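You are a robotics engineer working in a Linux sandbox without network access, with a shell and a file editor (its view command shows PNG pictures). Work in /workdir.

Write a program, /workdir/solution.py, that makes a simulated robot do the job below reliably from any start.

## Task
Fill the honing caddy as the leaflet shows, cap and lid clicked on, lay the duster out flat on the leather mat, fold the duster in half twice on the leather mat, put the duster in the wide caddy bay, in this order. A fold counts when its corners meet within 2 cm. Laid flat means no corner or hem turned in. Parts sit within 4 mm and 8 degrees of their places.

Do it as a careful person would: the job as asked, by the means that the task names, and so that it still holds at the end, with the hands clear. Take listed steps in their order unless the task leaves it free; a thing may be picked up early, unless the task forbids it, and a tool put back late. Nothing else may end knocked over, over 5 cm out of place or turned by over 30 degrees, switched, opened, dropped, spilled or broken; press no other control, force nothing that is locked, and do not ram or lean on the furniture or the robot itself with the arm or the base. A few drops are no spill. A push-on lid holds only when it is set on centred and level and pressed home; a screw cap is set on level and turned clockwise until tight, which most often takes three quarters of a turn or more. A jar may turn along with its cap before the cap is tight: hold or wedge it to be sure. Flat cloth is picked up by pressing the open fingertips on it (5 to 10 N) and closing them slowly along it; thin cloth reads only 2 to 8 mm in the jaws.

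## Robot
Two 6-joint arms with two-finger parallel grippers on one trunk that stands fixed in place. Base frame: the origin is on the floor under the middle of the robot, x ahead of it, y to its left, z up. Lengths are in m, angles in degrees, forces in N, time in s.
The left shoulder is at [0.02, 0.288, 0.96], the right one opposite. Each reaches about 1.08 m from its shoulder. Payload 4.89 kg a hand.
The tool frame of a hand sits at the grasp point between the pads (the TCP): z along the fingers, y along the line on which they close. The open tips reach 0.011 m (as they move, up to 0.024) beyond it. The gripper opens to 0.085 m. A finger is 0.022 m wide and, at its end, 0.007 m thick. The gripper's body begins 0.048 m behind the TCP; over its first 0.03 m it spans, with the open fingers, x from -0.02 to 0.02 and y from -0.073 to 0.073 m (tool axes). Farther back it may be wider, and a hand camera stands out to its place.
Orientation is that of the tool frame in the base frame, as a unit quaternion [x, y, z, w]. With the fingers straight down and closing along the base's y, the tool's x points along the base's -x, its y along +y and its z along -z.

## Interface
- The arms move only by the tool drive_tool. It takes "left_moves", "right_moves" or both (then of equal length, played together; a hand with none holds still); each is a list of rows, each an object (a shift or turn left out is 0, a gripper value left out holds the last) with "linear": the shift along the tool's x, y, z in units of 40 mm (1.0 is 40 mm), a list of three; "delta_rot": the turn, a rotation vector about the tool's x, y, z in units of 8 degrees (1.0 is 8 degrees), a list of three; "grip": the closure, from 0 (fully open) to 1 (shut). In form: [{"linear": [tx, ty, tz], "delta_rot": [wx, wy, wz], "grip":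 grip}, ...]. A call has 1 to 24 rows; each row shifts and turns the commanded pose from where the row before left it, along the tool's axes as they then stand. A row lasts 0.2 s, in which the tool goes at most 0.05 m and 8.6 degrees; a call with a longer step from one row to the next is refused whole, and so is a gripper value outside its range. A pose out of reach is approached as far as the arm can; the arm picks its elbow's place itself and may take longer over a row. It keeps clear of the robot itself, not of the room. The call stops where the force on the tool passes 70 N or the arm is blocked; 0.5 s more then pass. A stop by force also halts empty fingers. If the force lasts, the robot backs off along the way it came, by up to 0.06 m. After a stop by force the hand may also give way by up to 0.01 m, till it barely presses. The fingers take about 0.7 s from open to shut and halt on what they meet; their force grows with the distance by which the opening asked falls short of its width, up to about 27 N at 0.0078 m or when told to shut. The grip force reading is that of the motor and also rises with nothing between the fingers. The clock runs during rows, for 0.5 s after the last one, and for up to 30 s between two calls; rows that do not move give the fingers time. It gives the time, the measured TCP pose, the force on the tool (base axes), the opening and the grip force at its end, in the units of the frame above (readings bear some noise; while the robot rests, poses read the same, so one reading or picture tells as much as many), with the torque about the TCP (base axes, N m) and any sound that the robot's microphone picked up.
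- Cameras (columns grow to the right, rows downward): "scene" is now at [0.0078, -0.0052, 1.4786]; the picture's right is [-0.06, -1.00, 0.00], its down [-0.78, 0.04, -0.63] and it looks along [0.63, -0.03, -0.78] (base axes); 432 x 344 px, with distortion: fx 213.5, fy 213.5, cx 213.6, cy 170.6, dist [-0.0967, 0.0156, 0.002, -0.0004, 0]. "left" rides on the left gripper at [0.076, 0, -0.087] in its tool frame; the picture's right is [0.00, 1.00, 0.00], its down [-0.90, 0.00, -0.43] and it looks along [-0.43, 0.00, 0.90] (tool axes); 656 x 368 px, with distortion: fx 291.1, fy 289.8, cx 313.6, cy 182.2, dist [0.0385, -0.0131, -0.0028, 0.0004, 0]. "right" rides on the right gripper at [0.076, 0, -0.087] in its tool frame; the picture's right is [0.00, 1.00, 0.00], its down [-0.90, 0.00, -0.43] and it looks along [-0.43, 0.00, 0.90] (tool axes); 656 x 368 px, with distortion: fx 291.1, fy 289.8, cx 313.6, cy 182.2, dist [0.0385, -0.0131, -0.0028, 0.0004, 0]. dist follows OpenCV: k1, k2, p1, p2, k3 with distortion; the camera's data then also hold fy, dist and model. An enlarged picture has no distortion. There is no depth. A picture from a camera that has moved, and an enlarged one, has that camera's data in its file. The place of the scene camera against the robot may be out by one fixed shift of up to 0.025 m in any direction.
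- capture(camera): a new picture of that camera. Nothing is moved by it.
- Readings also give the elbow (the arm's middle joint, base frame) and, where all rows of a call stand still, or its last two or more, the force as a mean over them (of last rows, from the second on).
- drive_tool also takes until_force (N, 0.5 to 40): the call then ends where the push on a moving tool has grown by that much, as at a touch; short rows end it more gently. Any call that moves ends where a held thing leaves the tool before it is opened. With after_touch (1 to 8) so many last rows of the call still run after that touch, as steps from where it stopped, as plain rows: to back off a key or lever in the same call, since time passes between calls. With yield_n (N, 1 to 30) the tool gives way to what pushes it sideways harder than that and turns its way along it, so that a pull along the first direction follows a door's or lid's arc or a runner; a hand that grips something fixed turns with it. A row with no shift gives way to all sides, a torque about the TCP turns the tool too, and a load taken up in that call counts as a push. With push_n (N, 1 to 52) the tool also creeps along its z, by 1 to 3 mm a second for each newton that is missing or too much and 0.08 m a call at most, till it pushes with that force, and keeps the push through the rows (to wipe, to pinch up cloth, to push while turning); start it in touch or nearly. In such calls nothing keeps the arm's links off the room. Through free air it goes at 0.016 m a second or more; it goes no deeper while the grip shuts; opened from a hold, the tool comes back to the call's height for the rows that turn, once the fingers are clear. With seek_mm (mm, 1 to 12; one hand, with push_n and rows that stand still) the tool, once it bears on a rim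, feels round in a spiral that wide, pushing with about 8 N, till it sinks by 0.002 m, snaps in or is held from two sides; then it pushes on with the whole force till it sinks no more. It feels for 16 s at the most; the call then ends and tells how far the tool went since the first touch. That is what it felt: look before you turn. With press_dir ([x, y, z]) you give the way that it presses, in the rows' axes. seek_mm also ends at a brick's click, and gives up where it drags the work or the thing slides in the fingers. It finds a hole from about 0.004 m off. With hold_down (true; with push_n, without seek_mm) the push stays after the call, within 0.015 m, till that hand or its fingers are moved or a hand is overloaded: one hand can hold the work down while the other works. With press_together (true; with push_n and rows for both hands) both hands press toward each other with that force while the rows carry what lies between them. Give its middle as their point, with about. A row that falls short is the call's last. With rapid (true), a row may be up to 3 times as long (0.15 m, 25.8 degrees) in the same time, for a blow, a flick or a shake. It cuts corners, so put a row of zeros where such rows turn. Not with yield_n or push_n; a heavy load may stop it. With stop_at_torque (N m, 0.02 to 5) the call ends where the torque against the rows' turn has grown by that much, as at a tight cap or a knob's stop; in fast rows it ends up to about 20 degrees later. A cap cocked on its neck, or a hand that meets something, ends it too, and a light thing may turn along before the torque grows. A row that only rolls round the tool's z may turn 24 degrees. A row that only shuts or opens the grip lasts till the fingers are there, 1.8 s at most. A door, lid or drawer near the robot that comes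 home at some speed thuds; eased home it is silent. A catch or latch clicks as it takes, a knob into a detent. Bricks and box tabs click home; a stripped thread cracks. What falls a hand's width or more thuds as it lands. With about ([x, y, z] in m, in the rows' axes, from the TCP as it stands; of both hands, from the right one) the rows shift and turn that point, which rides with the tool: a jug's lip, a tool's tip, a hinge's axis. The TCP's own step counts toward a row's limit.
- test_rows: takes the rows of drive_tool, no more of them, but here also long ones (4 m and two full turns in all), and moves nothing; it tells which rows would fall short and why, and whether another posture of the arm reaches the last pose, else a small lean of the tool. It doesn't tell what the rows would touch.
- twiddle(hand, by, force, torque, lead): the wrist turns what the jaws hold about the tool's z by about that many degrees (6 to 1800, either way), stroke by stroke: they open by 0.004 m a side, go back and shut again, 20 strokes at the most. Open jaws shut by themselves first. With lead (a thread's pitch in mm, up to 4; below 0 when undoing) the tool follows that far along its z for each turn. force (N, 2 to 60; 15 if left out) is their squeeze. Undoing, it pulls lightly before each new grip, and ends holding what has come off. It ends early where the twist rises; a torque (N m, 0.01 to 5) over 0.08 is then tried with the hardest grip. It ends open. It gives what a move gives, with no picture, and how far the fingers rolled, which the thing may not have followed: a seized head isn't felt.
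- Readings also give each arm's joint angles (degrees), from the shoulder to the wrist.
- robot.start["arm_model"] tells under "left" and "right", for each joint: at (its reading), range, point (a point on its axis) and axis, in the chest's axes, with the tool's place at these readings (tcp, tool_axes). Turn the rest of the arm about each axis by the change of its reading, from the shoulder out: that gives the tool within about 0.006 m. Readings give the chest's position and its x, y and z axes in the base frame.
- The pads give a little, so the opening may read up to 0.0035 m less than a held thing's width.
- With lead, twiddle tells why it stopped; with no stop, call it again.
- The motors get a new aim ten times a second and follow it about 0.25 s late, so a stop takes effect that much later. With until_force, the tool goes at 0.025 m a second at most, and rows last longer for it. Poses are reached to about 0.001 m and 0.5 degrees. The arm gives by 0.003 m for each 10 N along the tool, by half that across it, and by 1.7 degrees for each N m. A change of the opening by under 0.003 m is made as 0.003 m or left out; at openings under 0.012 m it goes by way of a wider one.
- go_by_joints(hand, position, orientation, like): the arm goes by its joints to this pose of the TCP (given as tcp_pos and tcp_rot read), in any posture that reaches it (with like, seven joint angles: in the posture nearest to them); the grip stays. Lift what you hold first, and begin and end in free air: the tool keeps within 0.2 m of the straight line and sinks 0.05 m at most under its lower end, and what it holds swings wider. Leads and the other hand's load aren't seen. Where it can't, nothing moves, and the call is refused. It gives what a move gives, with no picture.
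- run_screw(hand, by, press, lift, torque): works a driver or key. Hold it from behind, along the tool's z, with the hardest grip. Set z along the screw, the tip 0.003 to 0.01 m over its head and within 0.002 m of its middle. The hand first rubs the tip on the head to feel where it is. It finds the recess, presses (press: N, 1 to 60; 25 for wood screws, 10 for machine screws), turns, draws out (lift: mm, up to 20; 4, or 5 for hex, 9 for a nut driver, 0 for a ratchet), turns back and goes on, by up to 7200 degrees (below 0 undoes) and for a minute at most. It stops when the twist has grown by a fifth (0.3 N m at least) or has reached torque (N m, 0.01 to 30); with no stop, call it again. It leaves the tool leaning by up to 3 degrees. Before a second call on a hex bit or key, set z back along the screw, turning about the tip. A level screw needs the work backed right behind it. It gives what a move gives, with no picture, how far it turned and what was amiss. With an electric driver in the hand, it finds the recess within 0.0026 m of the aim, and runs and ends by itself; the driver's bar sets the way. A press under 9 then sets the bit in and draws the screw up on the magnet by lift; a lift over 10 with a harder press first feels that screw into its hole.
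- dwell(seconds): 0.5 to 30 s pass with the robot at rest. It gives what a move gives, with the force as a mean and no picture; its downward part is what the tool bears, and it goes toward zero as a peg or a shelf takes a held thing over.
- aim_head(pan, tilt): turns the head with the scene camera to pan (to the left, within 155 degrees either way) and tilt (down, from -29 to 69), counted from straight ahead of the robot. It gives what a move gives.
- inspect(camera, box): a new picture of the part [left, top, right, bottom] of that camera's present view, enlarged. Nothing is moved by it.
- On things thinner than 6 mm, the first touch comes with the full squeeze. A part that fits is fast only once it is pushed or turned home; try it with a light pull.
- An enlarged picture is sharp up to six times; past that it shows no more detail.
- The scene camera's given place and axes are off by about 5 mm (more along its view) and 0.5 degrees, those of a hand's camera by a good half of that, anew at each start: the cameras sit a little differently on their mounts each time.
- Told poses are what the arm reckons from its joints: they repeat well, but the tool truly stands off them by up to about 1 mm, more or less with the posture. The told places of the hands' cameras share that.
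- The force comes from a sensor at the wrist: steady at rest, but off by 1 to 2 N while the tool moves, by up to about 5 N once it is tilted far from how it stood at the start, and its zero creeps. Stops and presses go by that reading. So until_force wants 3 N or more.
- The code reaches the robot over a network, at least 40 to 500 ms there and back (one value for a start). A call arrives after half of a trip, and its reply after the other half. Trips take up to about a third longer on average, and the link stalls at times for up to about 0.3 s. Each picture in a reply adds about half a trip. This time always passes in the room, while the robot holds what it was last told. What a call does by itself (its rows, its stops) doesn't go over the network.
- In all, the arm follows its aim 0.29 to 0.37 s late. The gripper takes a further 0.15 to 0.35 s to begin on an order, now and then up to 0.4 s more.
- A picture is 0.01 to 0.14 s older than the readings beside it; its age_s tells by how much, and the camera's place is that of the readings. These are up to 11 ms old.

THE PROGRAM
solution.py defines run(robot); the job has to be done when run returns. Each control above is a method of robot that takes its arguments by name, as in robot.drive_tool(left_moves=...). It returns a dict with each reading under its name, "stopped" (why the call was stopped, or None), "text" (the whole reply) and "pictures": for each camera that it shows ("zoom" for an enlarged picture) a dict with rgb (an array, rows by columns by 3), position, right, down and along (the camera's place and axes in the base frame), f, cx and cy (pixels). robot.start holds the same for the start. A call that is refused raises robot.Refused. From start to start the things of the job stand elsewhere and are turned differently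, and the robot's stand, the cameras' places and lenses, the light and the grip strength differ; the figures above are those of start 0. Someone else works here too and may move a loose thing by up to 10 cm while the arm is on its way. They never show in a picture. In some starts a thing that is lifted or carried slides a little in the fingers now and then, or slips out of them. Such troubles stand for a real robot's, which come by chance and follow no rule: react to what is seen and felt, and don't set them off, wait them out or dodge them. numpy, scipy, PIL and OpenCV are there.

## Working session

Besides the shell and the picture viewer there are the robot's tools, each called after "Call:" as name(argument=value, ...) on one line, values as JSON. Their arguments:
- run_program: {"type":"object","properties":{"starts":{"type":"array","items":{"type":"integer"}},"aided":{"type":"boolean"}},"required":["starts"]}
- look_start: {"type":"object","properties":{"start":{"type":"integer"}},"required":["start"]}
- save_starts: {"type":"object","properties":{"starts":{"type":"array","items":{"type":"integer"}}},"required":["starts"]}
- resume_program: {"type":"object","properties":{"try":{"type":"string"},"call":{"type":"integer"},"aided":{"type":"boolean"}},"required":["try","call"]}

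Start 0 reads:
time: 0.0
left_tcp_pos: [0.6146, 0.1099, 1.0329]
left_tcp_rot: [0.0, 1.0, 0.0, 0.0]
left_contact_force: [0.0, 0.0, 0.0]
left_ft_torque: [0.0, 0.0, 0.0]
left_finger_gap: 0.0853
left_grasp_force: 0.1
left_joint angles: [17.0, 19.1, 0.0, 83.8, 102.8, 90.0, 17.0]
left_elbow: [0.1911, 0.3729, 1.362]
right_tcp_pos: [0.5173, -0.362, 1.0751]
right_tcp_rot: [0.0, 1.0, 0.0, 0.0]
right_contact_force: [0.0, 0.0, 0.0]
right_ft_torque: [0.0, 0.0, 0.0]
right_finger_gap: 0.0853
right_grasp_force: 0.0
right_joint angles: [-9.6, -6.1, 0.0, 105.7, 99.6, 90.0, -9.7]
right_elbow: [0.0171, -0.4059, 1.3828]
chest position: [-0.0, 0.0, 0.9599]
chest axes: [[1.0, -0.0002, 0.0], [0.0002, 1.0, 0.0], [0.0, 0.0, 1.0]]
head pan, tilt: [-3.2, 51.0]
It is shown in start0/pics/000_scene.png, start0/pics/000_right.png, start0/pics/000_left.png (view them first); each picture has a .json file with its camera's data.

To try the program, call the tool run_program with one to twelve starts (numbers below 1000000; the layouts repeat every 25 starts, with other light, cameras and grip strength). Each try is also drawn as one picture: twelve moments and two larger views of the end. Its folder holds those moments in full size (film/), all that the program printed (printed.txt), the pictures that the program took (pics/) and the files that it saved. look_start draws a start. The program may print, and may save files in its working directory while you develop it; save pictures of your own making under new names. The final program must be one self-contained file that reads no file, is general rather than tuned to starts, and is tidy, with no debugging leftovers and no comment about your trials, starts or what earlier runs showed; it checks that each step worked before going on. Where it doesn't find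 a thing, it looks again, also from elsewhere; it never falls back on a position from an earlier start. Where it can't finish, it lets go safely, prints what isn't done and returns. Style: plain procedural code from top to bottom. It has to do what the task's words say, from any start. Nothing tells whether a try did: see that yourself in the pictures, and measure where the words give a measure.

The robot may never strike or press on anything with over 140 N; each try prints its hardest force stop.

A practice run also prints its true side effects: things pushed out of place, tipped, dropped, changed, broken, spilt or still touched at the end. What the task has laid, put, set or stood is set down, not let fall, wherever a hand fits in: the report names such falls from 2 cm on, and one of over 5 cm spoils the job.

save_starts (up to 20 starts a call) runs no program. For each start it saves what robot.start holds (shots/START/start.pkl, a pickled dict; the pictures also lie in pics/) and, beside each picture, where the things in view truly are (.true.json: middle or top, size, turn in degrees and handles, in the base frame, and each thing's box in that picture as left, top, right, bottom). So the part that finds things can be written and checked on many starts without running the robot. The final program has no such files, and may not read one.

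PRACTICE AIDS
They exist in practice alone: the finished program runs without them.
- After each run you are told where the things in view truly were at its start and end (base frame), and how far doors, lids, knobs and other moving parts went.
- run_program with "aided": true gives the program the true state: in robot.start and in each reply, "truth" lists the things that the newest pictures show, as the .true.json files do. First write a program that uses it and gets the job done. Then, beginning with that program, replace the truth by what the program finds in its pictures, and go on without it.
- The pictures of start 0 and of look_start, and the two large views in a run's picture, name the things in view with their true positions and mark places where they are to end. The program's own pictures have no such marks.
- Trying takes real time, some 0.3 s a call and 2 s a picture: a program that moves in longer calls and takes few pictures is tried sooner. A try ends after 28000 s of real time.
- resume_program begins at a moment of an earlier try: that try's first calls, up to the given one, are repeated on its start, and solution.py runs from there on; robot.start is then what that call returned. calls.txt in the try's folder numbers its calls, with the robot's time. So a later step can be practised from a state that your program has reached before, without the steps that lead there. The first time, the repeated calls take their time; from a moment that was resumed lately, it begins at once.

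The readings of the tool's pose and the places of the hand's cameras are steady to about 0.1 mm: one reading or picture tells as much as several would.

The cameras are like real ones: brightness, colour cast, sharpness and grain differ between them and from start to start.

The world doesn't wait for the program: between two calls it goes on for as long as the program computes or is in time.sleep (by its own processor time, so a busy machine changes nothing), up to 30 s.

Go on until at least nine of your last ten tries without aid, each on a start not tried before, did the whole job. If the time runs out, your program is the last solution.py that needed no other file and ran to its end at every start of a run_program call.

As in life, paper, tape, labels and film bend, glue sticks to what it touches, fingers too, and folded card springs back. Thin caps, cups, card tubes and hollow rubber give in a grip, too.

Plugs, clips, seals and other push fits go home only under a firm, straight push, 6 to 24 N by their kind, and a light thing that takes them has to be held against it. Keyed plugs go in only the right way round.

```bash
cd /workdir && ls -laR . | head -50 && nproc && free -g && python3 -c "import cv2, scipy, numpy; print(cv2.__version__, scipy.__version__, numpy.__version__)"; for f in start0/pics/*.json; do echo $f; cat $f; echo; done
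```

```text
.:
total 16
drwxr-xr-x  4 agent agent 4096 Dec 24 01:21 .
drwxr-xr-x 22 root  root  4096 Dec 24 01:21 ..
drwxr-xr-x  2 agent agent 4096 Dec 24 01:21 pics
drwxr-xr-x  3 agent agent 4096 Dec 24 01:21 start0

./pics:
total 8
drwxr-xr-x 2 agent agent 4096 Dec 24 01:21 .
drwxr-xr-x 4 agent agent 4096 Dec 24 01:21 ..

./start0:
total 12
drwxr-xr-x 3 agent agent 4096 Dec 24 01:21 .
drwxr-xr-x 4 agent agent 4096 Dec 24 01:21 ..
drwxr-xr-x 2 agent agent 4096 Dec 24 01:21 pics

./start0/pics:
total 960
drwxr-xr-x 2 agent agent   4096 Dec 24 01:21 .
drwxr-xr-x 3 agent agent   4096 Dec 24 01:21 ..
-rw-r--r-- 1 agent agent    272 Jan  1  1970 000_left.json
-rw-r--r-- 1 agent agent 348992 Jan  1  1970 000_left.png
-rw-r--r-- 1 agent agent    272 Jan  1  1970 000_right.json
-rw-r--r-- 1 agent agent 375031 Jan  1  1970 000_right.png
-rw-r--r-- 1 agent agent    276 Jan  1  1970 000_scene.json
-rw-r--r-- 1 agent agent 231024 Jan  1  1970 000_scene.png
2
               total        used        free      shared  buff/cache   available
Mem:               3           0           3           0           0           3
Swap:              0           0           0
4.12.0 1.16.1 2.3.5
start0/pics/000_left.json
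{"position": [0.5377, 0.1089, 1.1197], "right": [-0.0001, 1.0, 0.0003], "down": [0.9027, -0.0, 0.4303], "along": [0.4303, 0.0003, -0.9027], "f": 291.1, "cx": 313.6, "cy": 182.2, "fy": 289.8, "dist": [0.0385, -0.0131, -0.0028, 0.0004, 0], "model": "radial", "age_s": 0.052}
start0/pics/000_right.json
{"position": [0.4416, -0.3619, 1.1616], "right": [-0.0006, 1.0, 0.001], "down": [0.903, 0.0001, 0.4296], "along": [0.4296, 0.0012, -0.903], "f": 291.1, "cx": 313.6, "cy": 182.2, "fy": 289.8, "dist": [0.0385, -0.0131, -0.0028, 0.0004, 0], "model": "radial", "age_s": 0.048}
start0/pics/000_scene.json
{"position": [0.0078, -0.0052, 1.4786], "right": [-0.0553, -0.9985, 0.0], "down": [-0.7762, 0.043, -0.6291], "along": [0.6281, -0.0348, -0.7774], "f": 213.5, "cx": 213.6, "cy": 170.6, "fy": 213.5, "dist": [-0.0967, 0.0156, 0.002, -0.0004, 0], "model": "radial", "age_s": 0.03}
```

View /workdir/start0/pics/000_scene.png

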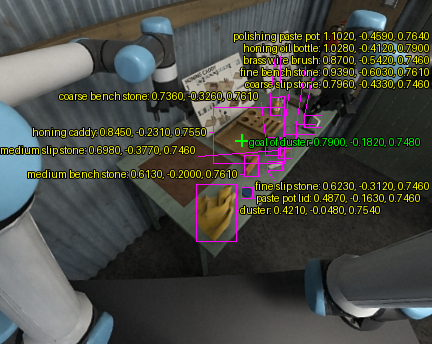

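View /workdir/start0/pics/000_right.png

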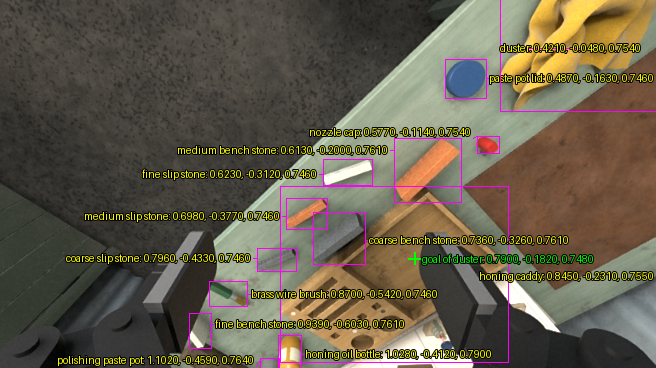

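View /workdir/start0/pics/000_left.png

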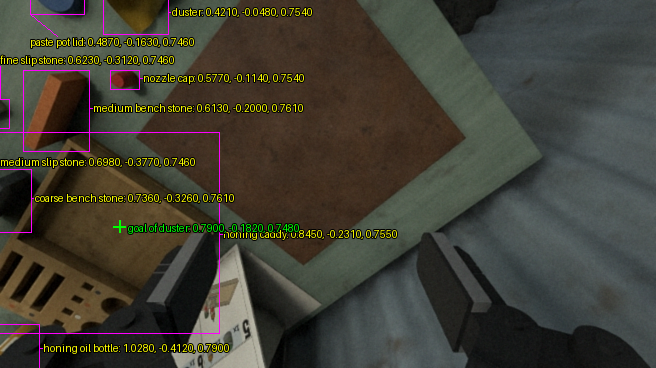

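Call:
save_starts(starts=[0,1,2,3,4,5,6,7,8,9,10,11,12,13,14,15,16,17,18,19])

```text
shots/0: start.pkl, pics/000_scene.true.json, pics/000_right.true.json, pics/000_left.true.json
shots/1: start.pkl, pics/000_scene.true.json, pics/000_right.true.json, pics/000_left.true.json
shots/2: start.pkl, pics/000_scene.true.json, pics/000_right.true.json, pics/000_left.true.json
shots/3: start.pkl, pics/000_scene.true.json, pics/000_right.true.json, pics/000_left.true.json
shots/4: start.pkl, pics/000_scene.true.json, pics/000_right.true.json, pics/000_left.true.json
shots/5: start.pkl, pics/000_scene.true.json, pics/000_right.true.json, pics/000_left.true.json
shots/6: start.pkl, pics/000_scene.true.json, pics/000_right.true.json, pics/000_left.true.json
shots/7: start.pkl, pics/000_scene.true.json, pics/000_right.true.json, pics/000_left.true.json
shots/8: start.pkl, pics/000_scene.true.json, pics/000_right.true.json, pics/000_left.true.json
shots/9: start.pkl, pics/000_scene.true.json, pics/000_right.true.json, pics/000_left.true.json
shots/10: start.pkl, pics/000_scene.true.json, pics/000_right.true.json, pics/000_left.true.json
shots/11: start.pkl, pics/000_scene.true.json, pics/000_right.true.json, pics/000_left.true.json
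shots/12: start.pkl, pics/000_scene.true.json, pics/000_right.true.json, pics/000_left.true.json
shots/13: start.pkl, pics/000_scene.true.json, pics/000_right.true.json, pics/000_left.true.json
shots/14: start.pkl, pics/000_scene.true.json, pics/000_right.true.json, pics/000_left.true.json
shots/15: start.pkl, pics/000_scene.true.json, pics/000_right.true.json, pics/000_left.true.json
shots/16: start.pkl, pics/000_scene.true.json, pics/000_right.true.json, pics/000_left.true.json
shots/17: start.pkl, pics/000_scene.true.json, pics/000_right.true.json, pics/000_left.true.json
shots/18: start.pkl, pics/000_scene.true.json, pics/000_right.true.json, pics/000_left.true.json
shots/19: start.pkl, pics/000_scene.true.json, pics/000_right.true.json, pics/000_left.true.json
```

Call:
look_start(start=1)

```text
time: 0.0
left_tcp_pos: [0.5499, 0.108, 1.03]
left_tcp_rot: [0.0, 1.0, 0.0, 0.0]
left_contact_force: [0.0, 0.0, 0.0]
left_ft_torque: [0.0, 0.0, 0.0]
left_finger_gap: 0.0851
left_grasp_force: 0.1
left_joint angles: [19.1, 11.8, 0.0, 93.5, 105.3, 90.0, 19.1]
left_elbow: [0.1402, 0.3852, 1.3761]
right_tcp_pos: [0.5751, -0.468, 1.0829]
right_tcp_rot: [0.0, 1.0, 0.0, 0.001]
right_contact_force: [0.0, 0.0, 0.0]
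right_ft_torque: [0.0, 0.0, 0.0]
right_finger_gap: 0.0851
right_grasp_force: 0.0
right_joint angles: [-20.3, 1.6, 0.0, 97.2, 98.9, 90.0, -20.3]
right_elbow: [0.073, -0.418, 1.385]
chest position: [0.0002, 0.0001, 0.96]
chest axes: [[1.0, -0.0002, 0.0], [0.0002, 1.0, 0.0], [0.0, 0.0, 1.0]]
head pan, tilt: [-4.8, 50.1]
pictures: runs/002_start1/pics/000_scene.png, runs/002_start1/pics/000_right.png, runs/002_start1/pics/000_left.png
```

Call:
save_starts(starts=[20,21,22,23,24,25,26,27,28,29,50,51])

```text
shots/20: start.pkl, pics/000_scene.true.json, pics/000_right.true.json, pics/000_left.true.json
shots/21: start.pkl, pics/000_scene.true.json, pics/000_right.true.json, pics/000_left.true.json
shots/22: start.pkl, pics/000_scene.true.json, pics/000_right.true.json, pics/000_left.true.json
shots/23: start.pkl, pics/000_scene.true.json, pics/000_right.true.json, pics/000_left.true.json
shots/24: start.pkl, pics/000_scene.true.json, pics/000_right.true.json, pics/000_left.true.json
shots/25: start.pkl, pics/000_scene.true.json, pics/000_right.true.json, pics/000_left.true.json
shots/26: start.pkl, pics/000_scene.true.json, pics/000_right.true.json, pics/000_left.true.json
shots/27: start.pkl, pics/000_scene.true.json, pics/000_right.true.json, pics/000_left.true.json
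shots/28: start.pkl, pics/000_scene.true.json, pics/000_right.true.json, pics/000_left.true.json
shots/29: start.pkl, pics/000_scene.true.json, pics/000_right.true.json, pics/000_left.true.json
shots/50: start.pkl, pics/000_scene.true.json, pics/000_right.true.json, pics/000_left.true.json
shots/51: start.pkl, pics/000_scene.true.json, pics/000_right.true.json, pics/000_left.true.json
```

```bash
cd /workdir && cat shots/0/pics/000_scene.true.json; echo; cat shots/0/pics/000_right.true.json; echo; ls -R shots/0; python3 -c "
import pickle
d=pickle.load(open('shots/0/start.pkl','rb'))
for k,v in d.items():
    if k=='pictures':
        for c,p in v.items(): print(c,{kk:(vv if kk!='rgb' else vv.shape) for kk,vv in p.items()})
    else: print(k,':',v)
"
```

```text
{"time_s": 0.0, "things": [{"name": "honing caddy", "centre": [0.845, -0.231, 0.755], "size": [0.35, 0.21, 0.03], "yaw": -42.0, "tilt": 0, "foot_top_z": [0.74, 0.77], "box": [213, 107, 284, 163]}, {"name": "coarse bench stone", "centre": [0.736, -0.326, 0.761], "size": [0.1, 0.014, 0.042], "yaw": -47.0, "tilt": 0, "foot_top_z": [0.74, 0.782], "box": [265, 137, 280, 155]}, {"name": "coarse slip stone", "centre": [0.796, -0.433, 0.746], "size": [0.013, 0.013, 0.075], "yaw": 0.0, "tilt": 90, "foot_top_z": [0.74, 0.753], "box": [283, 134, 296, 143]}, {"name": "medium bench stone", "centre": [0.613, -0.2, 0.761], "size": [0.1, 0.014, 0.042], "yaw": -38.0, "tilt": 0, "foot_top_z": [0.74, 0.782], "box": [244, 155, 258, 176]}, {"name": "medium slip stone", "centre": [0.698, -0.377, 0.746], "size": [0.013, 0.013, 0.075], "yaw": -135.0, "tilt": 90, "foot_top_z": [0.74, 0.753], "box": [278, 148, 291, 158]}, {"name": "fine bench stone", "centre": [0.939, -0.603, 0.761], "size": [0.1, 0.014, 0.042], "yaw": -161.0, "tilt": 0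, "foot_top_z": [0.74, 0.782], "box": [304, 115, 321, 127]}, {"name": "fine slip stone", "centre": [0.623, -0.312, 0.746], "size": [0.013, 0.013, 0.075], "yaw": -135.0, "tilt": 90, "foot_top_z": [0.74, 0.753], "box": [267, 161, 282, 170]}, {"name": "brass wire brush", "centre": [0.87, -0.542, 0.746], "size": [0.013, 0.013, 0.108], "yaw": -129.0, "tilt": 90, "foot_top_z": [0.74, 0.753], "box": [296, 124, 315, 134]}, {"name": "honing oil bottle", "centre": [1.028, -0.412, 0.79], "size": [0.044, 0.044, 0.1], "yaw": 98.0, "tilt": 0, "foot_top_z": [0.74, 0.84], "box": [270, 97, 281, 115]}, {"name": "polishing paste pot", "centre": [1.102, -0.459, 0.764], "size": [0.044, 0.044, 0.048], "yaw": 71.0, "tilt": 0, "foot_top_z": [0.74, 0.788], "box": [279, 96, 284, 107]}, {"name": "nozzle cap", "centre": [0.577, -0.114, 0.754], "size": [0.018, 0.018, 0.028], "yaw": -62.0, "tilt": 0, "foot_top_z": [0.74, 0.768]}, {"name": "paste pot lid", "centre": [0.487, -0.163, 0.746], "size": [0.047, 0.047, 0.013], "yaw": 53.0, "tilt": 0, "foot_top_z": [0.74, 0.753], "box": [241, 187, 252, 198]}, {"name": "duster", "centre": [0.421, -0.048, 0.754], "corners": [[0.287, -0.02, 0.748], [0.398, -0.095, 0.749], [0.529, -0.089, 0.749], [0.477, 0.046, 0.741]], "top_z": 0.788, "own_corners": [[0.529, -0.089, 0.749], [0.482, -0.117, 0.744], [0.306, -0.001, 0.741], [0.477, 0.046, 0.741]], "lies_open": 0.41, "box": [196, 184, 236, 241]}, {"name": "leather mat", "top": [0.651, 0.092, 0.743], "size": [0.306, 0.306], "yaw": -45.0}, {"name": "wide caddy bay", "top": [0.79, -0.182, 0.748], "size": [0.184, 0.19], "yaw": -42.0}]}
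{"time_s": 0.0, "things": [{"name": "honing caddy", "centre": [0.845, -0.231, 0.755], "size": [0.35, 0.21, 0.03], "yaw": -42.0, "tilt": 0, "foot_top_z": [0.74, 0.77], "box": [280, 186, 508, 362]}, {"name": "coarse bench stone", "centre": [0.736, -0.326, 0.761], "size": [0.1, 0.014, 0.042], "yaw": -47.0, "tilt": 0, "foot_top_z": [0.74, 0.782], "box": [313, 212, 365, 264]}, {"name": "coarse slip stone", "centre": [0.796, -0.433, 0.746], "size": [0.013, 0.013, 0.075], "yaw": 0.0, "tilt": 90, "foot_top_z": [0.74, 0.753], "box": [257, 248, 296, 271]}, {"name": "medium bench stone", "centre": [0.613, -0.2, 0.761], "size": [0.1, 0.014, 0.042], "yaw": -38.0, "tilt": 0, "foot_top_z": [0.74, 0.782], "box": [394, 138, 461, 202]}, {"name": "medium slip stone", "centre": [0.698, -0.377, 0.746], "size": [0.013, 0.013, 0.075], "yaw": -135.0, "tilt": 90, "foot_top_z": [0.74, 0.753], "box": [286, 198, 327, 229]}, {"name": "fine bench stone", "centre": [0.939, -0.603, 0.761], "size": [0.1, 0.014, 0.042], "yaw": -161.0, "tilt": 0, "foot_top_z": [0.74, 0.782], "box": [189, 313, 211, 348]}, {"name": "fine slip stone", "centre": [0.623, -0.312, 0.746], "size": [0.013, 0.013, 0.075], "yaw": -135.0, "tilt": 90, "foot_top_z": [0.74, 0.753], "box": [323, 159, 372, 185]}, {"name": "brass wire brush", "centre": [0.87, -0.542, 0.746], "size": [0.013, 0.013, 0.108], "yaw": -129.0, "tilt": 90, "foot_top_z": [0.74, 0.753], "box": [209, 281, 247, 306]}, {"name": "honing oil bottle", "centre": [1.028, -0.412, 0.79], "size": [0.044, 0.044, 0.1], "yaw": 98.0, "tilt": 0, "foot_top_z": [0.74, 0.84], "box": [278, 335, 301, 374]}, {"name": "polishing paste pot", "centre": [1.102, -0.459, 0.764], "size": [0.044, 0.044, 0.048], "yaw": 71.0, "tilt": 0, "foot_top_z": [0.74, 0.788], "box": [260, 358, 279, 374]}, {"name":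 "nozzle cap", "centre": [0.577, -0.114, 0.754], "size": [0.018, 0.018, 0.028], "yaw": -62.0, "tilt": 0, "foot_top_z": [0.74, 0.768], "box": [477, 136, 499, 153]}, {"name": "paste pot lid", "centre": [0.487, -0.163, 0.746], "size": [0.047, 0.047, 0.013], "yaw": 53.0, "tilt": 0, "foot_top_z": [0.74, 0.753], "box": [445, 59, 486, 98]}, {"name": "duster", "centre": [0.421, -0.048, 0.754], "corners": [[0.287, -0.02, 0.748], [0.398, -0.095, 0.749], [0.529, -0.089, 0.749], [0.477, 0.046, 0.741]], "top_z": 0.788, "own_corners": [[0.529, -0.089, 0.749], [0.482, -0.117, 0.744], [0.306, -0.001, 0.741], [0.477, 0.046, 0.741]], "lies_open": 0.41, "box": [500, -15, 660, 111]}, {"name": "leather mat", "top": [0.651, 0.092, 0.743], "size": [0.306, 0.306], "yaw": -45.0}, {"name": "wide caddy bay", "top": [0.79, -0.182, 0.748], "size": [0.184, 0.19], "yaw": -42.0}]}
shots/0:
pics
start.pkl

shots/0/pics:
000_left.json
000_left.png
000_left.true.json
000_right.json
000_right.png
000_right.true.json
000_scene.json
000_scene.png
000_scene.true.json
stopped : None
text : time: 0.0
left_tcp_pos: [0.6146, 0.1099, 1.0329]
left_tcp_rot: [0.0, 1.0, 0.0, 0.0]
left_contact_force: [0.0, 0.0, 0.0]
left_ft_torque: [0.0, 0.0, 0.0]
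left_finger_gap: 0.0853
left_grasp_force: 0.1
left_joint angles: [17.0, 19.1, 0.0, 83.8, 102.8, 90.0, 17.0]
left_elbow: [0.1911, 0.3729, 1.362]
right_tcp_pos: [0.5173, -0.362, 1.0751]
right_tcp_rot: [0.0, 1.0, 0.0, 0.0]
right_contact_force: [0.0, 0.0, 0.0]
right_ft_torque: [0.0, 0.0, 0.0]
right_finger_gap: 0.0853
right_grasp_force: 0.0
right_joint angles: [-9.6, -6.1, 0.0, 105.7, 99.6, 90.0, -9.7]
right_elbow: [0.0171, -0.4059, 1.3828]
chest position: [-0.0, 0.0, 0.9599]
chest axes: [[1.0, -0.0002, 0.0], [0.0002, 1.0, 0.0], [0.0, 0.0, 1.0]]
head pan, tilt: [-3.2, 51.0]
time : 0.0
left_tcp_pos : [0.6146, 0.1099, 1.0329]
left_tcp_rot : [0.0, 1.0, 0.0, 0.0]
left_contact_force : [0.0, 0.0, 0.0]
left_ft_torque : [0.0, 0.0, 0.0]
left_finger_gap : 0.0853
left_grasp_force : 0.1
left_joint angles : [17.0, 19.1, 0.0, 83.8, 102.8, 90.0, 17.0]
left_elbow : [0.1911, 0.3729, 1.362]
right_tcp_pos : [0.5173, -0.362, 1.0751]
right_tcp_rot : [0.0, 1.0, 0.0, 0.0]
right_contact_force : [0.0, 0.0, 0.0]
right_ft_torque : [0.0, 0.0, 0.0]
right_finger_gap : 0.0853
right_grasp_force : 0.0
right_joint angles : [-9.6, -6.1, 0.0, 105.7, 99.6, 90.0, -9.7]
right_elbow : [0.0171, -0.4059, 1.3828]
chest position : [-0.0, 0.0, 0.9599]
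chest axes : [[1.0, -0.0002, 0.0], [0.0002, 1.0, 0.0], [0.0, 0.0, 1.0]]
head pan, tilt : [-3.2, 51.0]
scene {'position': array([ 0.0078, -0.0052,  1.4786]), 'right': array([-0.0553, -0.9985,  0.    ]), 'down': array([-0.7762,  0.043 , -0.6291]), 'along': array([ 0.6281, -0.0348, -0.7774]), 'f': 213.5, 'cx': 213.6, 'cy': 170.6, 'fy': 213.5, 'dist': array([-0.0967,  0.0156,  0.002 , -0.0004,  0.    ]), 'model': 'radial', 'age_s': 0.03, 'rgb': (344, 432, 3)}
right {'position': array([ 0.4416, -0.3619,  1.1616]), 'right': array([-6.e-04,  1.e+00,  1.e-03]), 'down': array([9.030e-01, 1.000e-04, 4.296e-01]), 'along': array([ 0.4296,  0.0012, -0.903 ]), 'f': 291.1, 'cx': 313.6, 'cy': 182.2, 'fy': 289.8, 'dist': array([ 0.0385, -0.0131, -0.0028,  0.0004,  0.    ]), 'model': 'radial', 'age_s': 0.048, 'rgb': (368, 656, 3)}
left {'position': array([0.5377, 0.1089, 1.1197]), 'right': array([-1.e-04,  1.e+00,  3.e-04]), 'down': array([ 0.9027, -0.    ,  0.4303]), 'along': array([ 4.303e-01,  3.000e-04, -9.027e-01]), 'f': 291.1, 'cx': 313.6, 'cy': 182.2, 'fy': 289.8, 'dist': array([ 0.0385, -0.0131, -0.0028,  0.0004,  0.    ]), 'model': 'radial', 'age_s': 0.052, 'rgb': (368, 656, 3)}
arm_model : {'left': {'at': [17.04, 19.05, 0.0, 83.77, 102.84, 90.0, 17.03], 'range': [[-170.0, 170.0], [-95.0, 112.0], [0.0, 0.0], [2.0, 164.0], [-66.0, 273.0], [-170.0, 170.0], [-175.0, 175.0]], 'point': [[0.06, 0.42, 0.0], [0.0196, 0.2881, 0.0], [0.0196, 0.2881, 0.0], [0.1906, 0.3726, 0.4017], [0.556, 0.2606, 0.3147], [0.5188, 0.1392, 0.3147], [0.6144, 0.1099, 0.2147]], 'axis': [[0.0, 0.0, -1.0], [0.2931, 0.9561, 0.0], [0.0, 0.0, 0.0], [0.2931, 0.9561, 0.0], [-0.2931, -0.9561, 0.0], [0.9561, -0.2931, 0.0003], [-0.0003, 0.0001, 1.0]], 'slides': [False, False, False, False, False, False, False], 'tcp': [0.6145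, 0.1099, 0.0727], 'tool_axes': [[-1.0, 0.0003, -0.0003], [0.0003, 1.0, -0.0001], [0.0003, -0.0001, -1.0]]}, 'right': {'at': [-9.65, -6.1, 0.0, 105.71, 99.58, 89.99, -9.66], 'range': [[-170.0, 170.0], [-95.0, 112.0], [0.0, 0.0], [2.0, 164.0], [-66.0, 273.0], [-170.0, 170.0], [-175.0, 175.0]], 'point': [[0.06, -0.42, 0.0], [0.0831, -0.284, 0.0], [0.0831, -0.284, 0.0], [0.0167, -0.4055, 0.4226], [0.3977, -0.4703, 0.3571], [0.419, -0.3451, 0.3571], [0.5175, -0.3618, 0.2571]], 'axis': [[0.0, 0.0, 1.0], [0.1676, 0.9859, 0.0], [0.0, 0.0, 0.0], [0.1676, 0.9859, 0.0], [-0.1676, -0.9859, 0.0], [-0.9859, 0.1676, 0.0006], [-0.0006, 0.0002, -1.0]], 'slides': [False, False, False, False, False, False, False], 'tcp': [0.5174, -0.3618, 0.115], 'tool_axes': [[-1.0, -0.0002, 0.0006], [-0.0003, 1.0, 0.0002], [-0.0006, 0.0002, -1.0]]}}
```

```bash
cd /workdir && mkdir -p tools && cat > tools/layouts.py <<'E'
import json,glob,pickle,numpy as np,sys
def truth(s):
    T={}
    for f in glob.glob(f'/workdir/shots/{s}/pics/*.true.json'):
        for t in json.load(open(f))['things']: T[t['name']]=t
    return T
if __name__=='__main__':
  for s in map(int,sys.argv[1:]):
    T=truth(s)
    print('---',s)
    for n,t in sorted(T.items()):
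        print('  ',n,t.get('centre',t.get('top')),t.get('size'),t.get('yaw'),t.get('tilt'),t.get('lies_open',''),{k:v for k,v in t.items() if k not in('name','centre','top','size','yaw','tilt','box','foot_top_z','corners','own_corners','lies_open')} or '')
E
python3 tools/layouts.py 0 1 2 3 4 5 25 26 50
python3 - <<'E'
import cv2,numpy as np
ims=[cv2.imread(f'/workdir/shots/{s}/pics/000_scene.png') for s in range(25)]
for i,im in enumerate(ims): cv2.putText(im,str(i),(5,20),0,0.7,(0,255,255),2)
print({im.shape for im in ims})
cv2.imwrite('/workdir/pics/m1.png',np.vstack([np.hstack(ims[r*4:r*4+4]) for r in range(3)]))
cv2.imwrite('/workdir/pics/m2.png',np.vstack([np.hstack(ims[12+r*4:12+r*4+4]) for r in range(3)]))
E
```

```text
--- 0
   brass wire brush [0.87, -0.542, 0.746] [0.013, 0.013, 0.108] -129.0 90  
   coarse bench stone [0.736, -0.326, 0.761] [0.1, 0.014, 0.042] -47.0 0  
   coarse slip stone [0.796, -0.433, 0.746] [0.013, 0.013, 0.075] 0.0 90  
   duster [0.421, -0.048, 0.754] None None None 0.41 {'top_z': 0.788}
   fine bench stone [0.939, -0.603, 0.761] [0.1, 0.014, 0.042] -161.0 0  
   fine slip stone [0.623, -0.312, 0.746] [0.013, 0.013, 0.075] -135.0 90  
   honing caddy [0.845, -0.231, 0.755] [0.35, 0.21, 0.03] -42.0 0  
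   honing oil bottle [1.028, -0.412, 0.79] [0.044, 0.044, 0.1] 98.0 0  
   leather mat [0.651, 0.092, 0.743] [0.306, 0.306] -45.0 None  
   medium bench stone [0.613, -0.2, 0.761] [0.1, 0.014, 0.042] -38.0 0  
   medium slip stone [0.698, -0.377, 0.746] [0.013, 0.013, 0.075] -135.0 90  
   nozzle cap [0.577, -0.114, 0.754] [0.018, 0.018, 0.028] -62.0 0  
   paste pot lid [0.487, -0.163, 0.746] [0.047, 0.047, 0.013] 53.0 0  
   polishing paste pot [1.102, -0.459, 0.764] [0.044, 0.044, 0.048] 71.0 0  
   wide caddy bay [0.79, -0.182, 0.748] [0.184, 0.19] -42.0 None  
--- 1
   brass wire brush [0.933, -0.537, 0.746] [0.013, 0.013, 0.108] -150.0 90  
   coarse bench stone [0.66, -0.403, 0.761] [0.1, 0.014, 0.042] -49.0 0  
   coarse slip stone [0.792, -0.519, 0.746] [0.013, 0.013, 0.075] -135.0 90  
   duster [0.447, -0.09, 0.756] None None None 0.4 {'top_z': 0.801}
   fine bench stone [0.805, -0.439, 0.761] [0.1, 0.014, 0.042] -49.0 0  
   fine slip stone [0.615, -0.158, 0.746] [0.013, 0.013, 0.075] -135.0 90  
   honing caddy [0.847, -0.293, 0.755] [0.35, 0.21, 0.03] -45.0 0  
   honing oil bottle [1.053, -0.534, 0.79] [0.044, 0.044, 0.1] -59.0 0  
   leather mat [0.686, 0.056, 0.743] [0.306, 0.306] -45.0 None  
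   medium bench stone [0.632, -0.27, 0.761] [0.1, 0.014, 0.042] -45.0 0  
   medium slip stone [0.725, -0.421, 0.746] [0.013, 0.013, 0.075] 0.0 90  
   nozzle cap [0.69, -0.329, 0.754] [0.018, 0.018, 0.028] -67.0 0  
   paste pot lid [0.483, -0.183, 0.746] [0.047, 0.047, 0.013] -130.0 0  
   polishing paste pot [1.097, -0.364, 0.764] [0.044, 0.044, 0.048] -114.0 0  
   wide caddy bay [0.795, -0.241, 0.748] [0.184, 0.19] -45.0 None  
--- 2
   brass wire brush [0.976, -0.434, 0.746] [0.013, 0.013, 0.108] -125.0 90  
   coarse bench stone [0.785, -0.323, 0.761] [0.1, 0.014, 0.042] -52.0 0  
   coarse slip stone [0.838, -0.469, 0.746] [0.013, 0.013, 0.075] 0.0 90  
   duster [0.473, -0.036, 0.758] None None None 0.35 {'top_z': 0.795}
   fine bench stone [0.711, -0.392, 0.761] [0.1, 0.014, 0.042] -48.0 0  
   fine slip stone [0.647, -0.116, 0.746] [0.013, 0.013, 0.075] 45.0 90  
   honing caddy [0.893, -0.218, 0.755] [0.35, 0.21, 0.03] 134.0 0  
   honing oil bottle [1.073, -0.441, 0.79] [0.044, 0.044, 0.1] 107.0 0  
   leather mat [0.686, 0.127, 0.743] [0.306, 0.306] -45.0 None  
   medium bench stone [0.552, -0.223, 0.761] [0.1, 0.014, 0.042] -42.0 0  
   medium slip stone [0.759, -0.384, 0.746] [0.013, 0.013, 0.075] 0.0 90  
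   nozzle cap [0.58, -0.086, 0.754] [0.018, 0.018, 0.028] 7.0 0  
   paste pot lid [0.683, -0.234, 0.746] [0.047, 0.047, 0.013] -64.0 0  
   polishing paste pot [1.023, -0.535, 0.764] [0.044, 0.044, 0.048] -127.0 0  
   wide caddy bay [0.944, -0.271, 0.748] [0.184, 0.19] 134.0 None  
--- 3
   brass wire brush [0.96, -0.434, 0.746] [0.013, 0.013, 0.108] -139.0 90  
   coarse bench stone [0.779, -0.276, 0.761] [0.1, 0.014, 0.042] -46.0 0  
   coarse slip stone [0.856, -0.391, 0.746] [0.013, 0.013, 0.075] 0.0 90  
   duster [0.492, 0.023, 0.754] None None None 0.41 {'top_z': 0.788}
   fine bench stone [0.873, -0.358, 0.761] [0.1, 0.014, 0.042] -46.0 0  
   fine slip stone [0.663, -0.233, 0.746] [0.013, 0.013, 0.075] 0.0 90  
   honing caddy [0.903, -0.193, 0.755] [0.35, 0.21, 0.03] -47.0 0  
   honing oil bottle [1.024, -0.451, 0.79] [0.044, 0.044, 0.1] 156.0 0  
   leather mat [0.721, 0.163, 0.743] [0.306, 0.306] -45.0 None  
   medium bench stone [0.69, -0.197, 0.761] [0.1, 0.014, 0.042] -41.0 0  
   medium slip stone [0.752, -0.324, 0.746] [0.013, 0.013, 0.075] -135.0 90  
   nozzle cap [0.669, -0.046, 0.754] [0.018, 0.018, 0.028] -24.0 0  
   paste pot lid [0.584, -0.115, 0.746] [0.047, 0.047, 0.013] -23.0 0  
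   polishing paste pot [1.1, -0.368, 0.764] [0.044, 0.044, 0.048] -112.0 0  
   wide caddy bay [0.853, -0.139, 0.748] [0.184, 0.19] -47.0 None  
--- 4
   brass wire brush [0.905, -0.528, 0.746] [0.013, 0.013, 0.108] -145.0 90  
   coarse bench stone [0.746, -0.381, 0.761] [0.1, 0.014, 0.042] -38.0 0  
   coarse slip stone [0.807, -0.495, 0.746] [0.013, 0.013, 0.075] -135.0 90  
   duster [0.407, -0.077, 0.755] None None None 0.39 {'top_z': 0.787}
   fine bench stone [1.006, -0.477, 0.761] [0.1, 0.014, 0.042] -74.0 0  
   fine slip stone [0.564, -0.292, 0.746] [0.013, 0.013, 0.075] -135.0 90  
   honing caddy [0.825, -0.261, 0.755] [0.35, 0.21, 0.03] -42.0 0  
   honing oil bottle [1.024, -0.37, 0.79] [0.044, 0.044, 0.1] -45.0 0  
   leather mat [0.651, 0.092, 0.743] [0.306, 0.306] -45.0 None  
   medium bench stone [0.622, -0.268, 0.761] [0.1, 0.014, 0.042] -38.0 0  
   medium slip stone [0.707, -0.426, 0.746] [0.013, 0.013, 0.075] 0.0 90  
   nozzle cap [0.583, -0.111, 0.754] [0.018, 0.018, 0.028] -167.0 0  
   paste pot lid [0.495, -0.175, 0.746] [0.047, 0.047, 0.013] -115.0 0  
   polishing paste pot [1.096, -0.403, 0.764] [0.044, 0.044, 0.048] -76.0 0  
   wide caddy bay [0.771, -0.211, 0.748] [0.184, 0.19] -42.0 None  
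--- 5
   brass wire brush [0.987, -0.439, 0.746] [0.013, 0.013, 0.108] -137.0 90  
   coarse bench stone [0.6, -0.198, 0.761] [0.1, 0.014, 0.042] -45.0 0  
   coarse slip stone [0.853, -0.433, 0.746] [0.013, 0.013, 0.075] -135.0 90  
   duster [0.474, 0.017, 0.757] None None None 0.35 {'top_z': 0.784}
   fine bench stone [0.855, -0.341, 0.761] [0.1, 0.014, 0.042] 148.0 0  
   fine slip stone [0.667, -0.216, 0.746] [0.013, 0.013, 0.075] 0.0 90  
   honing caddy [0.891, -0.177, 0.755] [0.35, 0.21, 0.03] -45.0 0  
   honing oil bottle [1.122, -0.276, 0.79] [0.044, 0.044, 0.1] 79.0 0  
   leather mat [0.721, 0.162, 0.743] [0.306, 0.306] -45.0 None  
   medium bench stone [0.735, -0.227, 0.761] [0.1, 0.014, 0.042] -35.0 0  
   medium slip stone [0.747, -0.297, 0.746] [0.013, 0.013, 0.075] -135.0 90  
   nozzle cap [0.64, -0.042, 0.754] [0.018, 0.018, 0.028] 143.0 0  
   paste pot lid [0.579, -0.082, 0.746] [0.047, 0.047, 0.013] 148.0 0  
   polishing paste pot [1.053, -0.34, 0.764] [0.044, 0.044, 0.048] 85.0 0  
   wide caddy bay [0.839, -0.125, 0.748] [0.184, 0.19] -45.0 None  
--- 25
   brass wire brush [0.871, -0.541, 0.746] [0.013, 0.013, 0.108] -129.0 90  
   coarse bench stone [0.736, -0.325, 0.761] [0.1, 0.014, 0.042] -47.0 0  
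   coarse slip stone [0.797, -0.432, 0.746] [0.013, 0.013, 0.075] 0.0 90  
   duster [0.421, -0.048, 0.754] None None None 0.41 {'top_z': 0.788}
   fine bench stone [0.939, -0.603, 0.761] [0.1, 0.014, 0.042] -160.0 0  
   fine slip stone [0.623, -0.312, 0.746] [0.013, 0.013, 0.075] -135.0 90  
   honing caddy [0.845, -0.231, 0.755] [0.35, 0.21, 0.03] -42.0 0  
   honing oil bottle [1.028, -0.412, 0.79] [0.044, 0.044, 0.1] 98.0 0  
   leather mat [0.651, 0.092, 0.743] [0.306, 0.306] -45.0 None  
   medium bench stone [0.613, -0.2, 0.761] [0.1, 0.014, 0.042] -38.0 0  
   medium slip stone [0.698, -0.377, 0.746] [0.013, 0.013, 0.075] -135.0 90  
   nozzle cap [0.577, -0.114, 0.754] [0.018, 0.018, 0.028] -62.0 0  
   paste pot lid [0.487, -0.163, 0.746] [0.047, 0.047, 0.013] 53.0 0  
   polishing paste pot [1.102, -0.459, 0.764] [0.044, 0.044, 0.048] 71.0 0  
   wide caddy bay [0.79, -0.182, 0.748] [0.184, 0.19] -42.0 None  
--- 26
   brass wire brush [0.934, -0.537, 0.746] [0.013, 0.013, 0.108] -150.0 90  
   coarse bench stone [0.66, -0.403, 0.761] [0.1, 0.014, 0.042] -49.0 0  
   coarse slip stone [0.792, -0.518, 0.746] [0.013, 0.013, 0.075] -135.0 90  
   duster [0.447, -0.09, 0.756] None None None 0.4 {'top_z': 0.801}
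   fine bench stone [0.805, -0.439, 0.761] [0.1, 0.014, 0.042] -49.0 0  
   fine slip stone [0.615, -0.158, 0.746] [0.013, 0.013, 0.075] -135.0 90  
   honing caddy [0.847, -0.293, 0.755] [0.35, 0.21, 0.03] -45.0 0  
   honing oil bottle [1.053, -0.534, 0.79] [0.044, 0.044, 0.1] -59.0 0  
   leather mat [0.686, 0.057, 0.743] [0.306, 0.306] -45.0 None  
   medium bench stone [0.632, -0.27, 0.761] [0.1, 0.014, 0.042] -45.0 0  
   medium slip stone [0.725, -0.421, 0.746] [0.013, 0.013, 0.075] 0.0 90  
   nozzle cap [0.69, -0.329, 0.754] [0.018, 0.018, 0.028] -67.0 0  
   paste pot lid [0.484, -0.183, 0.746] [0.047, 0.047, 0.013] -130.0 0  
   polishing paste pot [1.097, -0.364, 0.764] [0.044, 0.044, 0.048] -114.0 0  
   wide caddy bay [0.795, -0.241, 0.748] [0.184, 0.19] -45.0 None  
--- 50
   brass wire brush [0.87, -0.542, 0.746] [0.013, 0.013, 0.108] -129.0 90  
   coarse bench stone [0.736, -0.326, 0.761] [0.1, 0.014, 0.042] -47.0 0  
   coarse slip stone [0.796, -0.433, 0.746] [0.013, 0.013, 0.075] 0.0 90  
   duster [0.421, -0.048, 0.754] None None None 0.41 {'top_z': 0.788}
   fine bench stone [0.939, -0.603, 0.761] [0.1, 0.014, 0.042] -161.0 0  
   fine slip stone [0.623, -0.312, 0.746] [0.013, 0.013, 0.075] -135.0 90  
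   honing caddy [0.845, -0.231, 0.755] [0.35, 0.21, 0.03] -42.0 0  
   honing oil bottle [1.028, -0.412, 0.79] [0.044, 0.044, 0.1] 98.0 0  
   leather mat [0.651, 0.092, 0.743] [0.306, 0.306] -45.0 None  
   medium bench stone [0.613, -0.2, 0.761] [0.1, 0.014, 0.042] -38.0 0  
   medium slip stone [0.698, -0.377, 0.746] [0.013, 0.013, 0.075] -135.0 90  
   nozzle cap [0.577, -0.114, 0.754] [0.018, 0.018, 0.028] -62.0 0  
   paste pot lid [0.487, -0.163, 0.746] [0.047, 0.047, 0.013] 53.0 0  
   polishing paste pot [1.102, -0.459, 0.764] [0.044, 0.044, 0.048] 71.0 0  
   wide caddy bay [0.79, -0.182, 0.748] [0.184, 0.19] -42.0 None  
{(344, 432, 3)}
```

View /workdir/pics/m1.png

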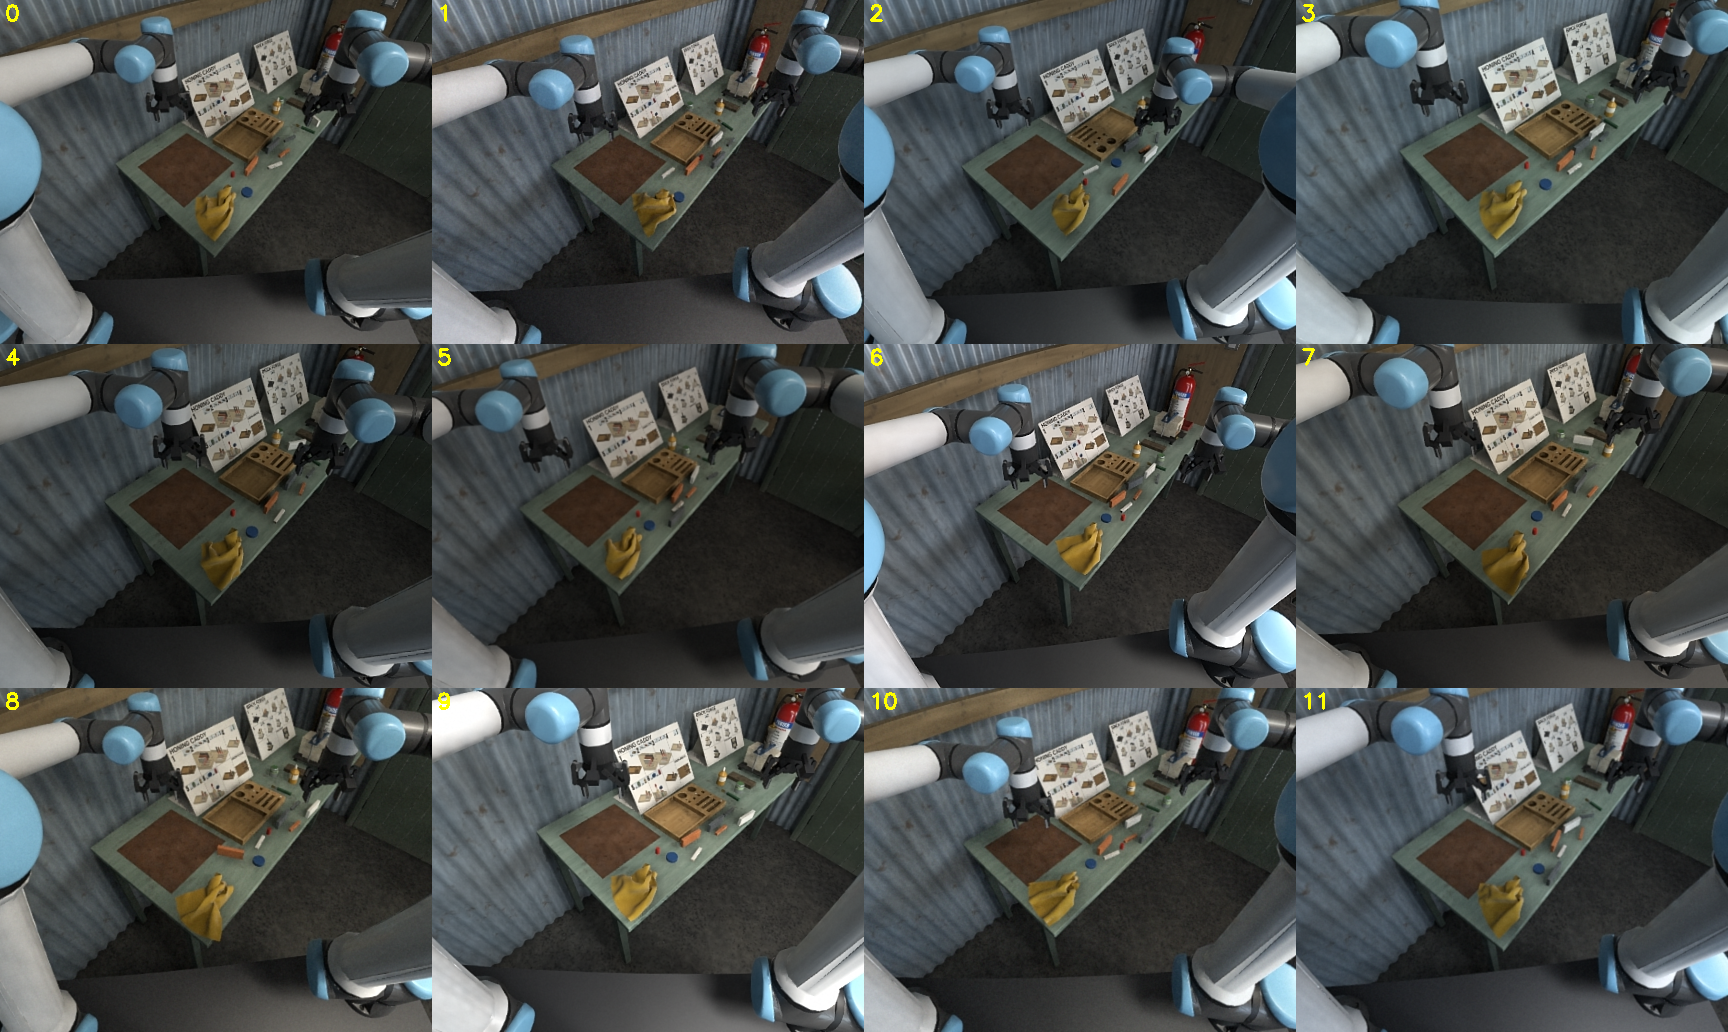

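View /workdir/pics/m2.png

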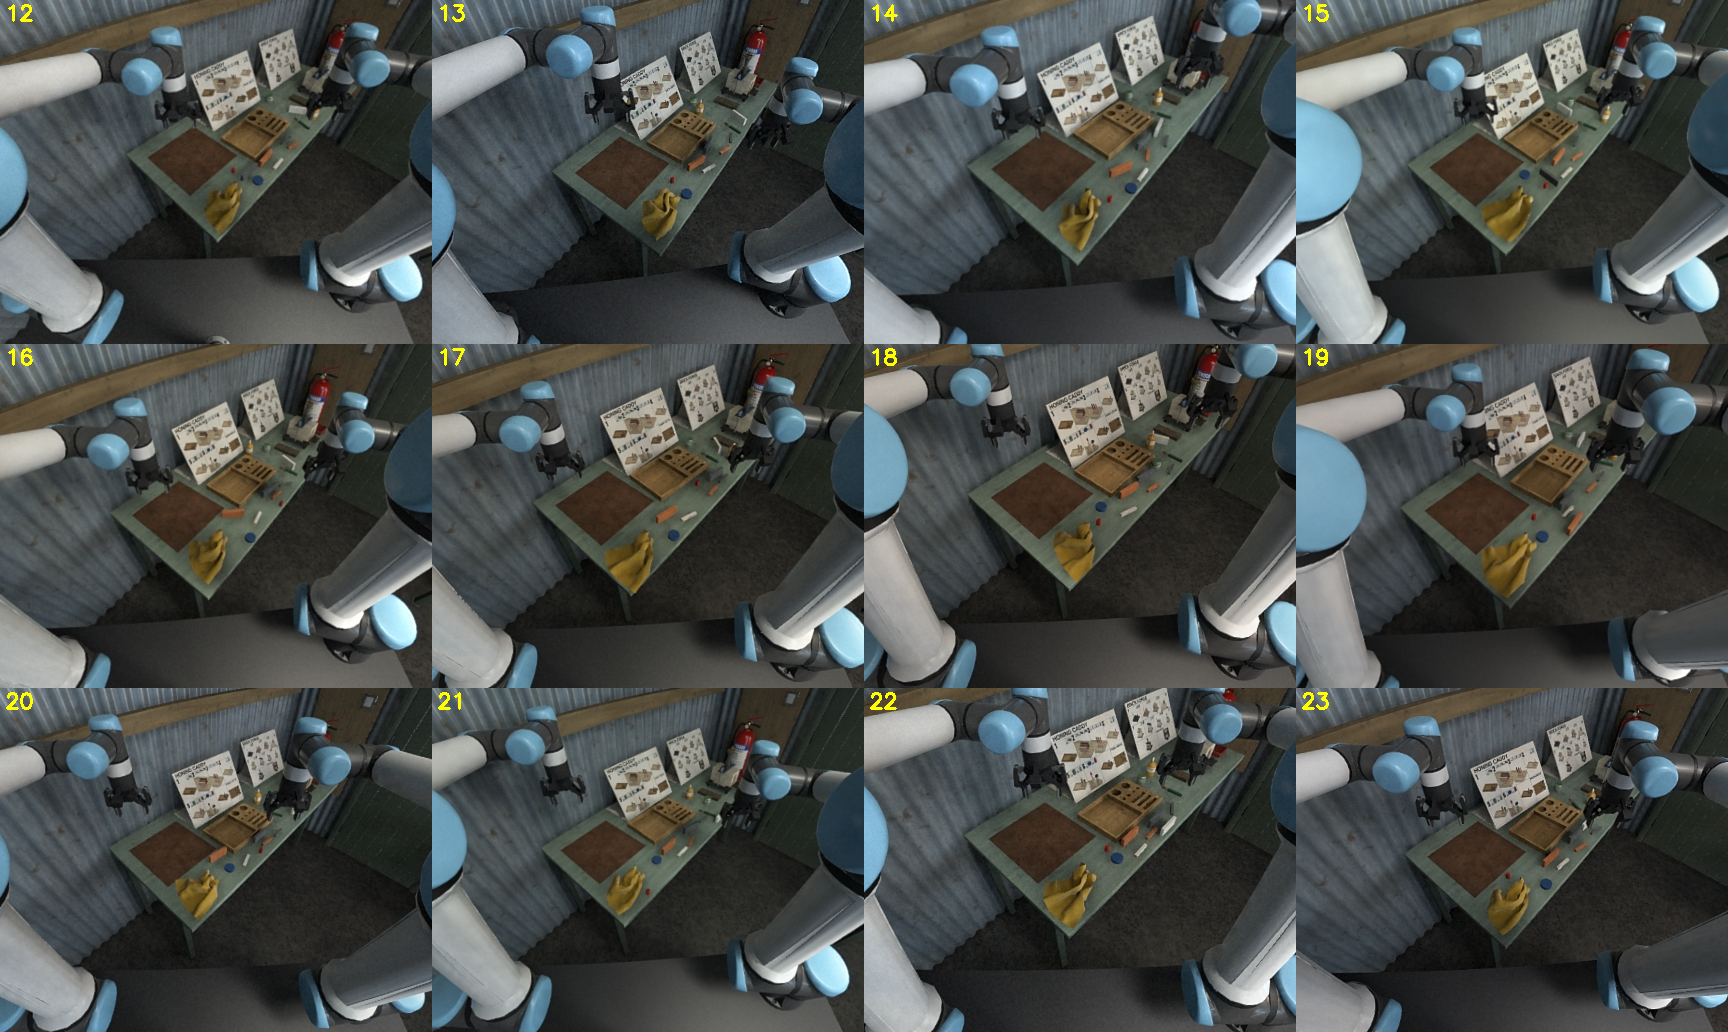

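```bash
cd /workdir && cat > solution.py <<'E'
import numpy as np, cv2, pickle
from scipy.spatial.transform import Rotation as Rot
def run(robot):
    print(dir(robot))
    r=robot.go_by_joints(hand='left',position=[0.45,0.45,1.1],orientation=[0,1,0,0])
    print(r['text']); print(r.keys())
    r=robot.go_by_joints(hand='right',position=[0.45,-0.65,1.1],orientation=[0,1,0,0])
    r=robot.aim_head(pan=-10,tilt=35)
    print(r['text']); print(r.keys())
    r=robot.capture(camera='scene')
    print(r['text']); print(r.keys())
    r=robot.inspect(camera='scene',box=[165,130,255,205])
    print(r['text'], {k:(v if k!='rgb' else v.shape) for k,v in r['pictures']['zoom'].items()})
    r=robot.inspect(camera='scene',box=[200,160,300,240])
    r=robot.inspect(camera='scene',box=[230,110,330,190])
    r=robot.inspect(camera='scene',box=[100,100,350,300])
    print(r.get('truth'))
E
```

```text
(no output)
```

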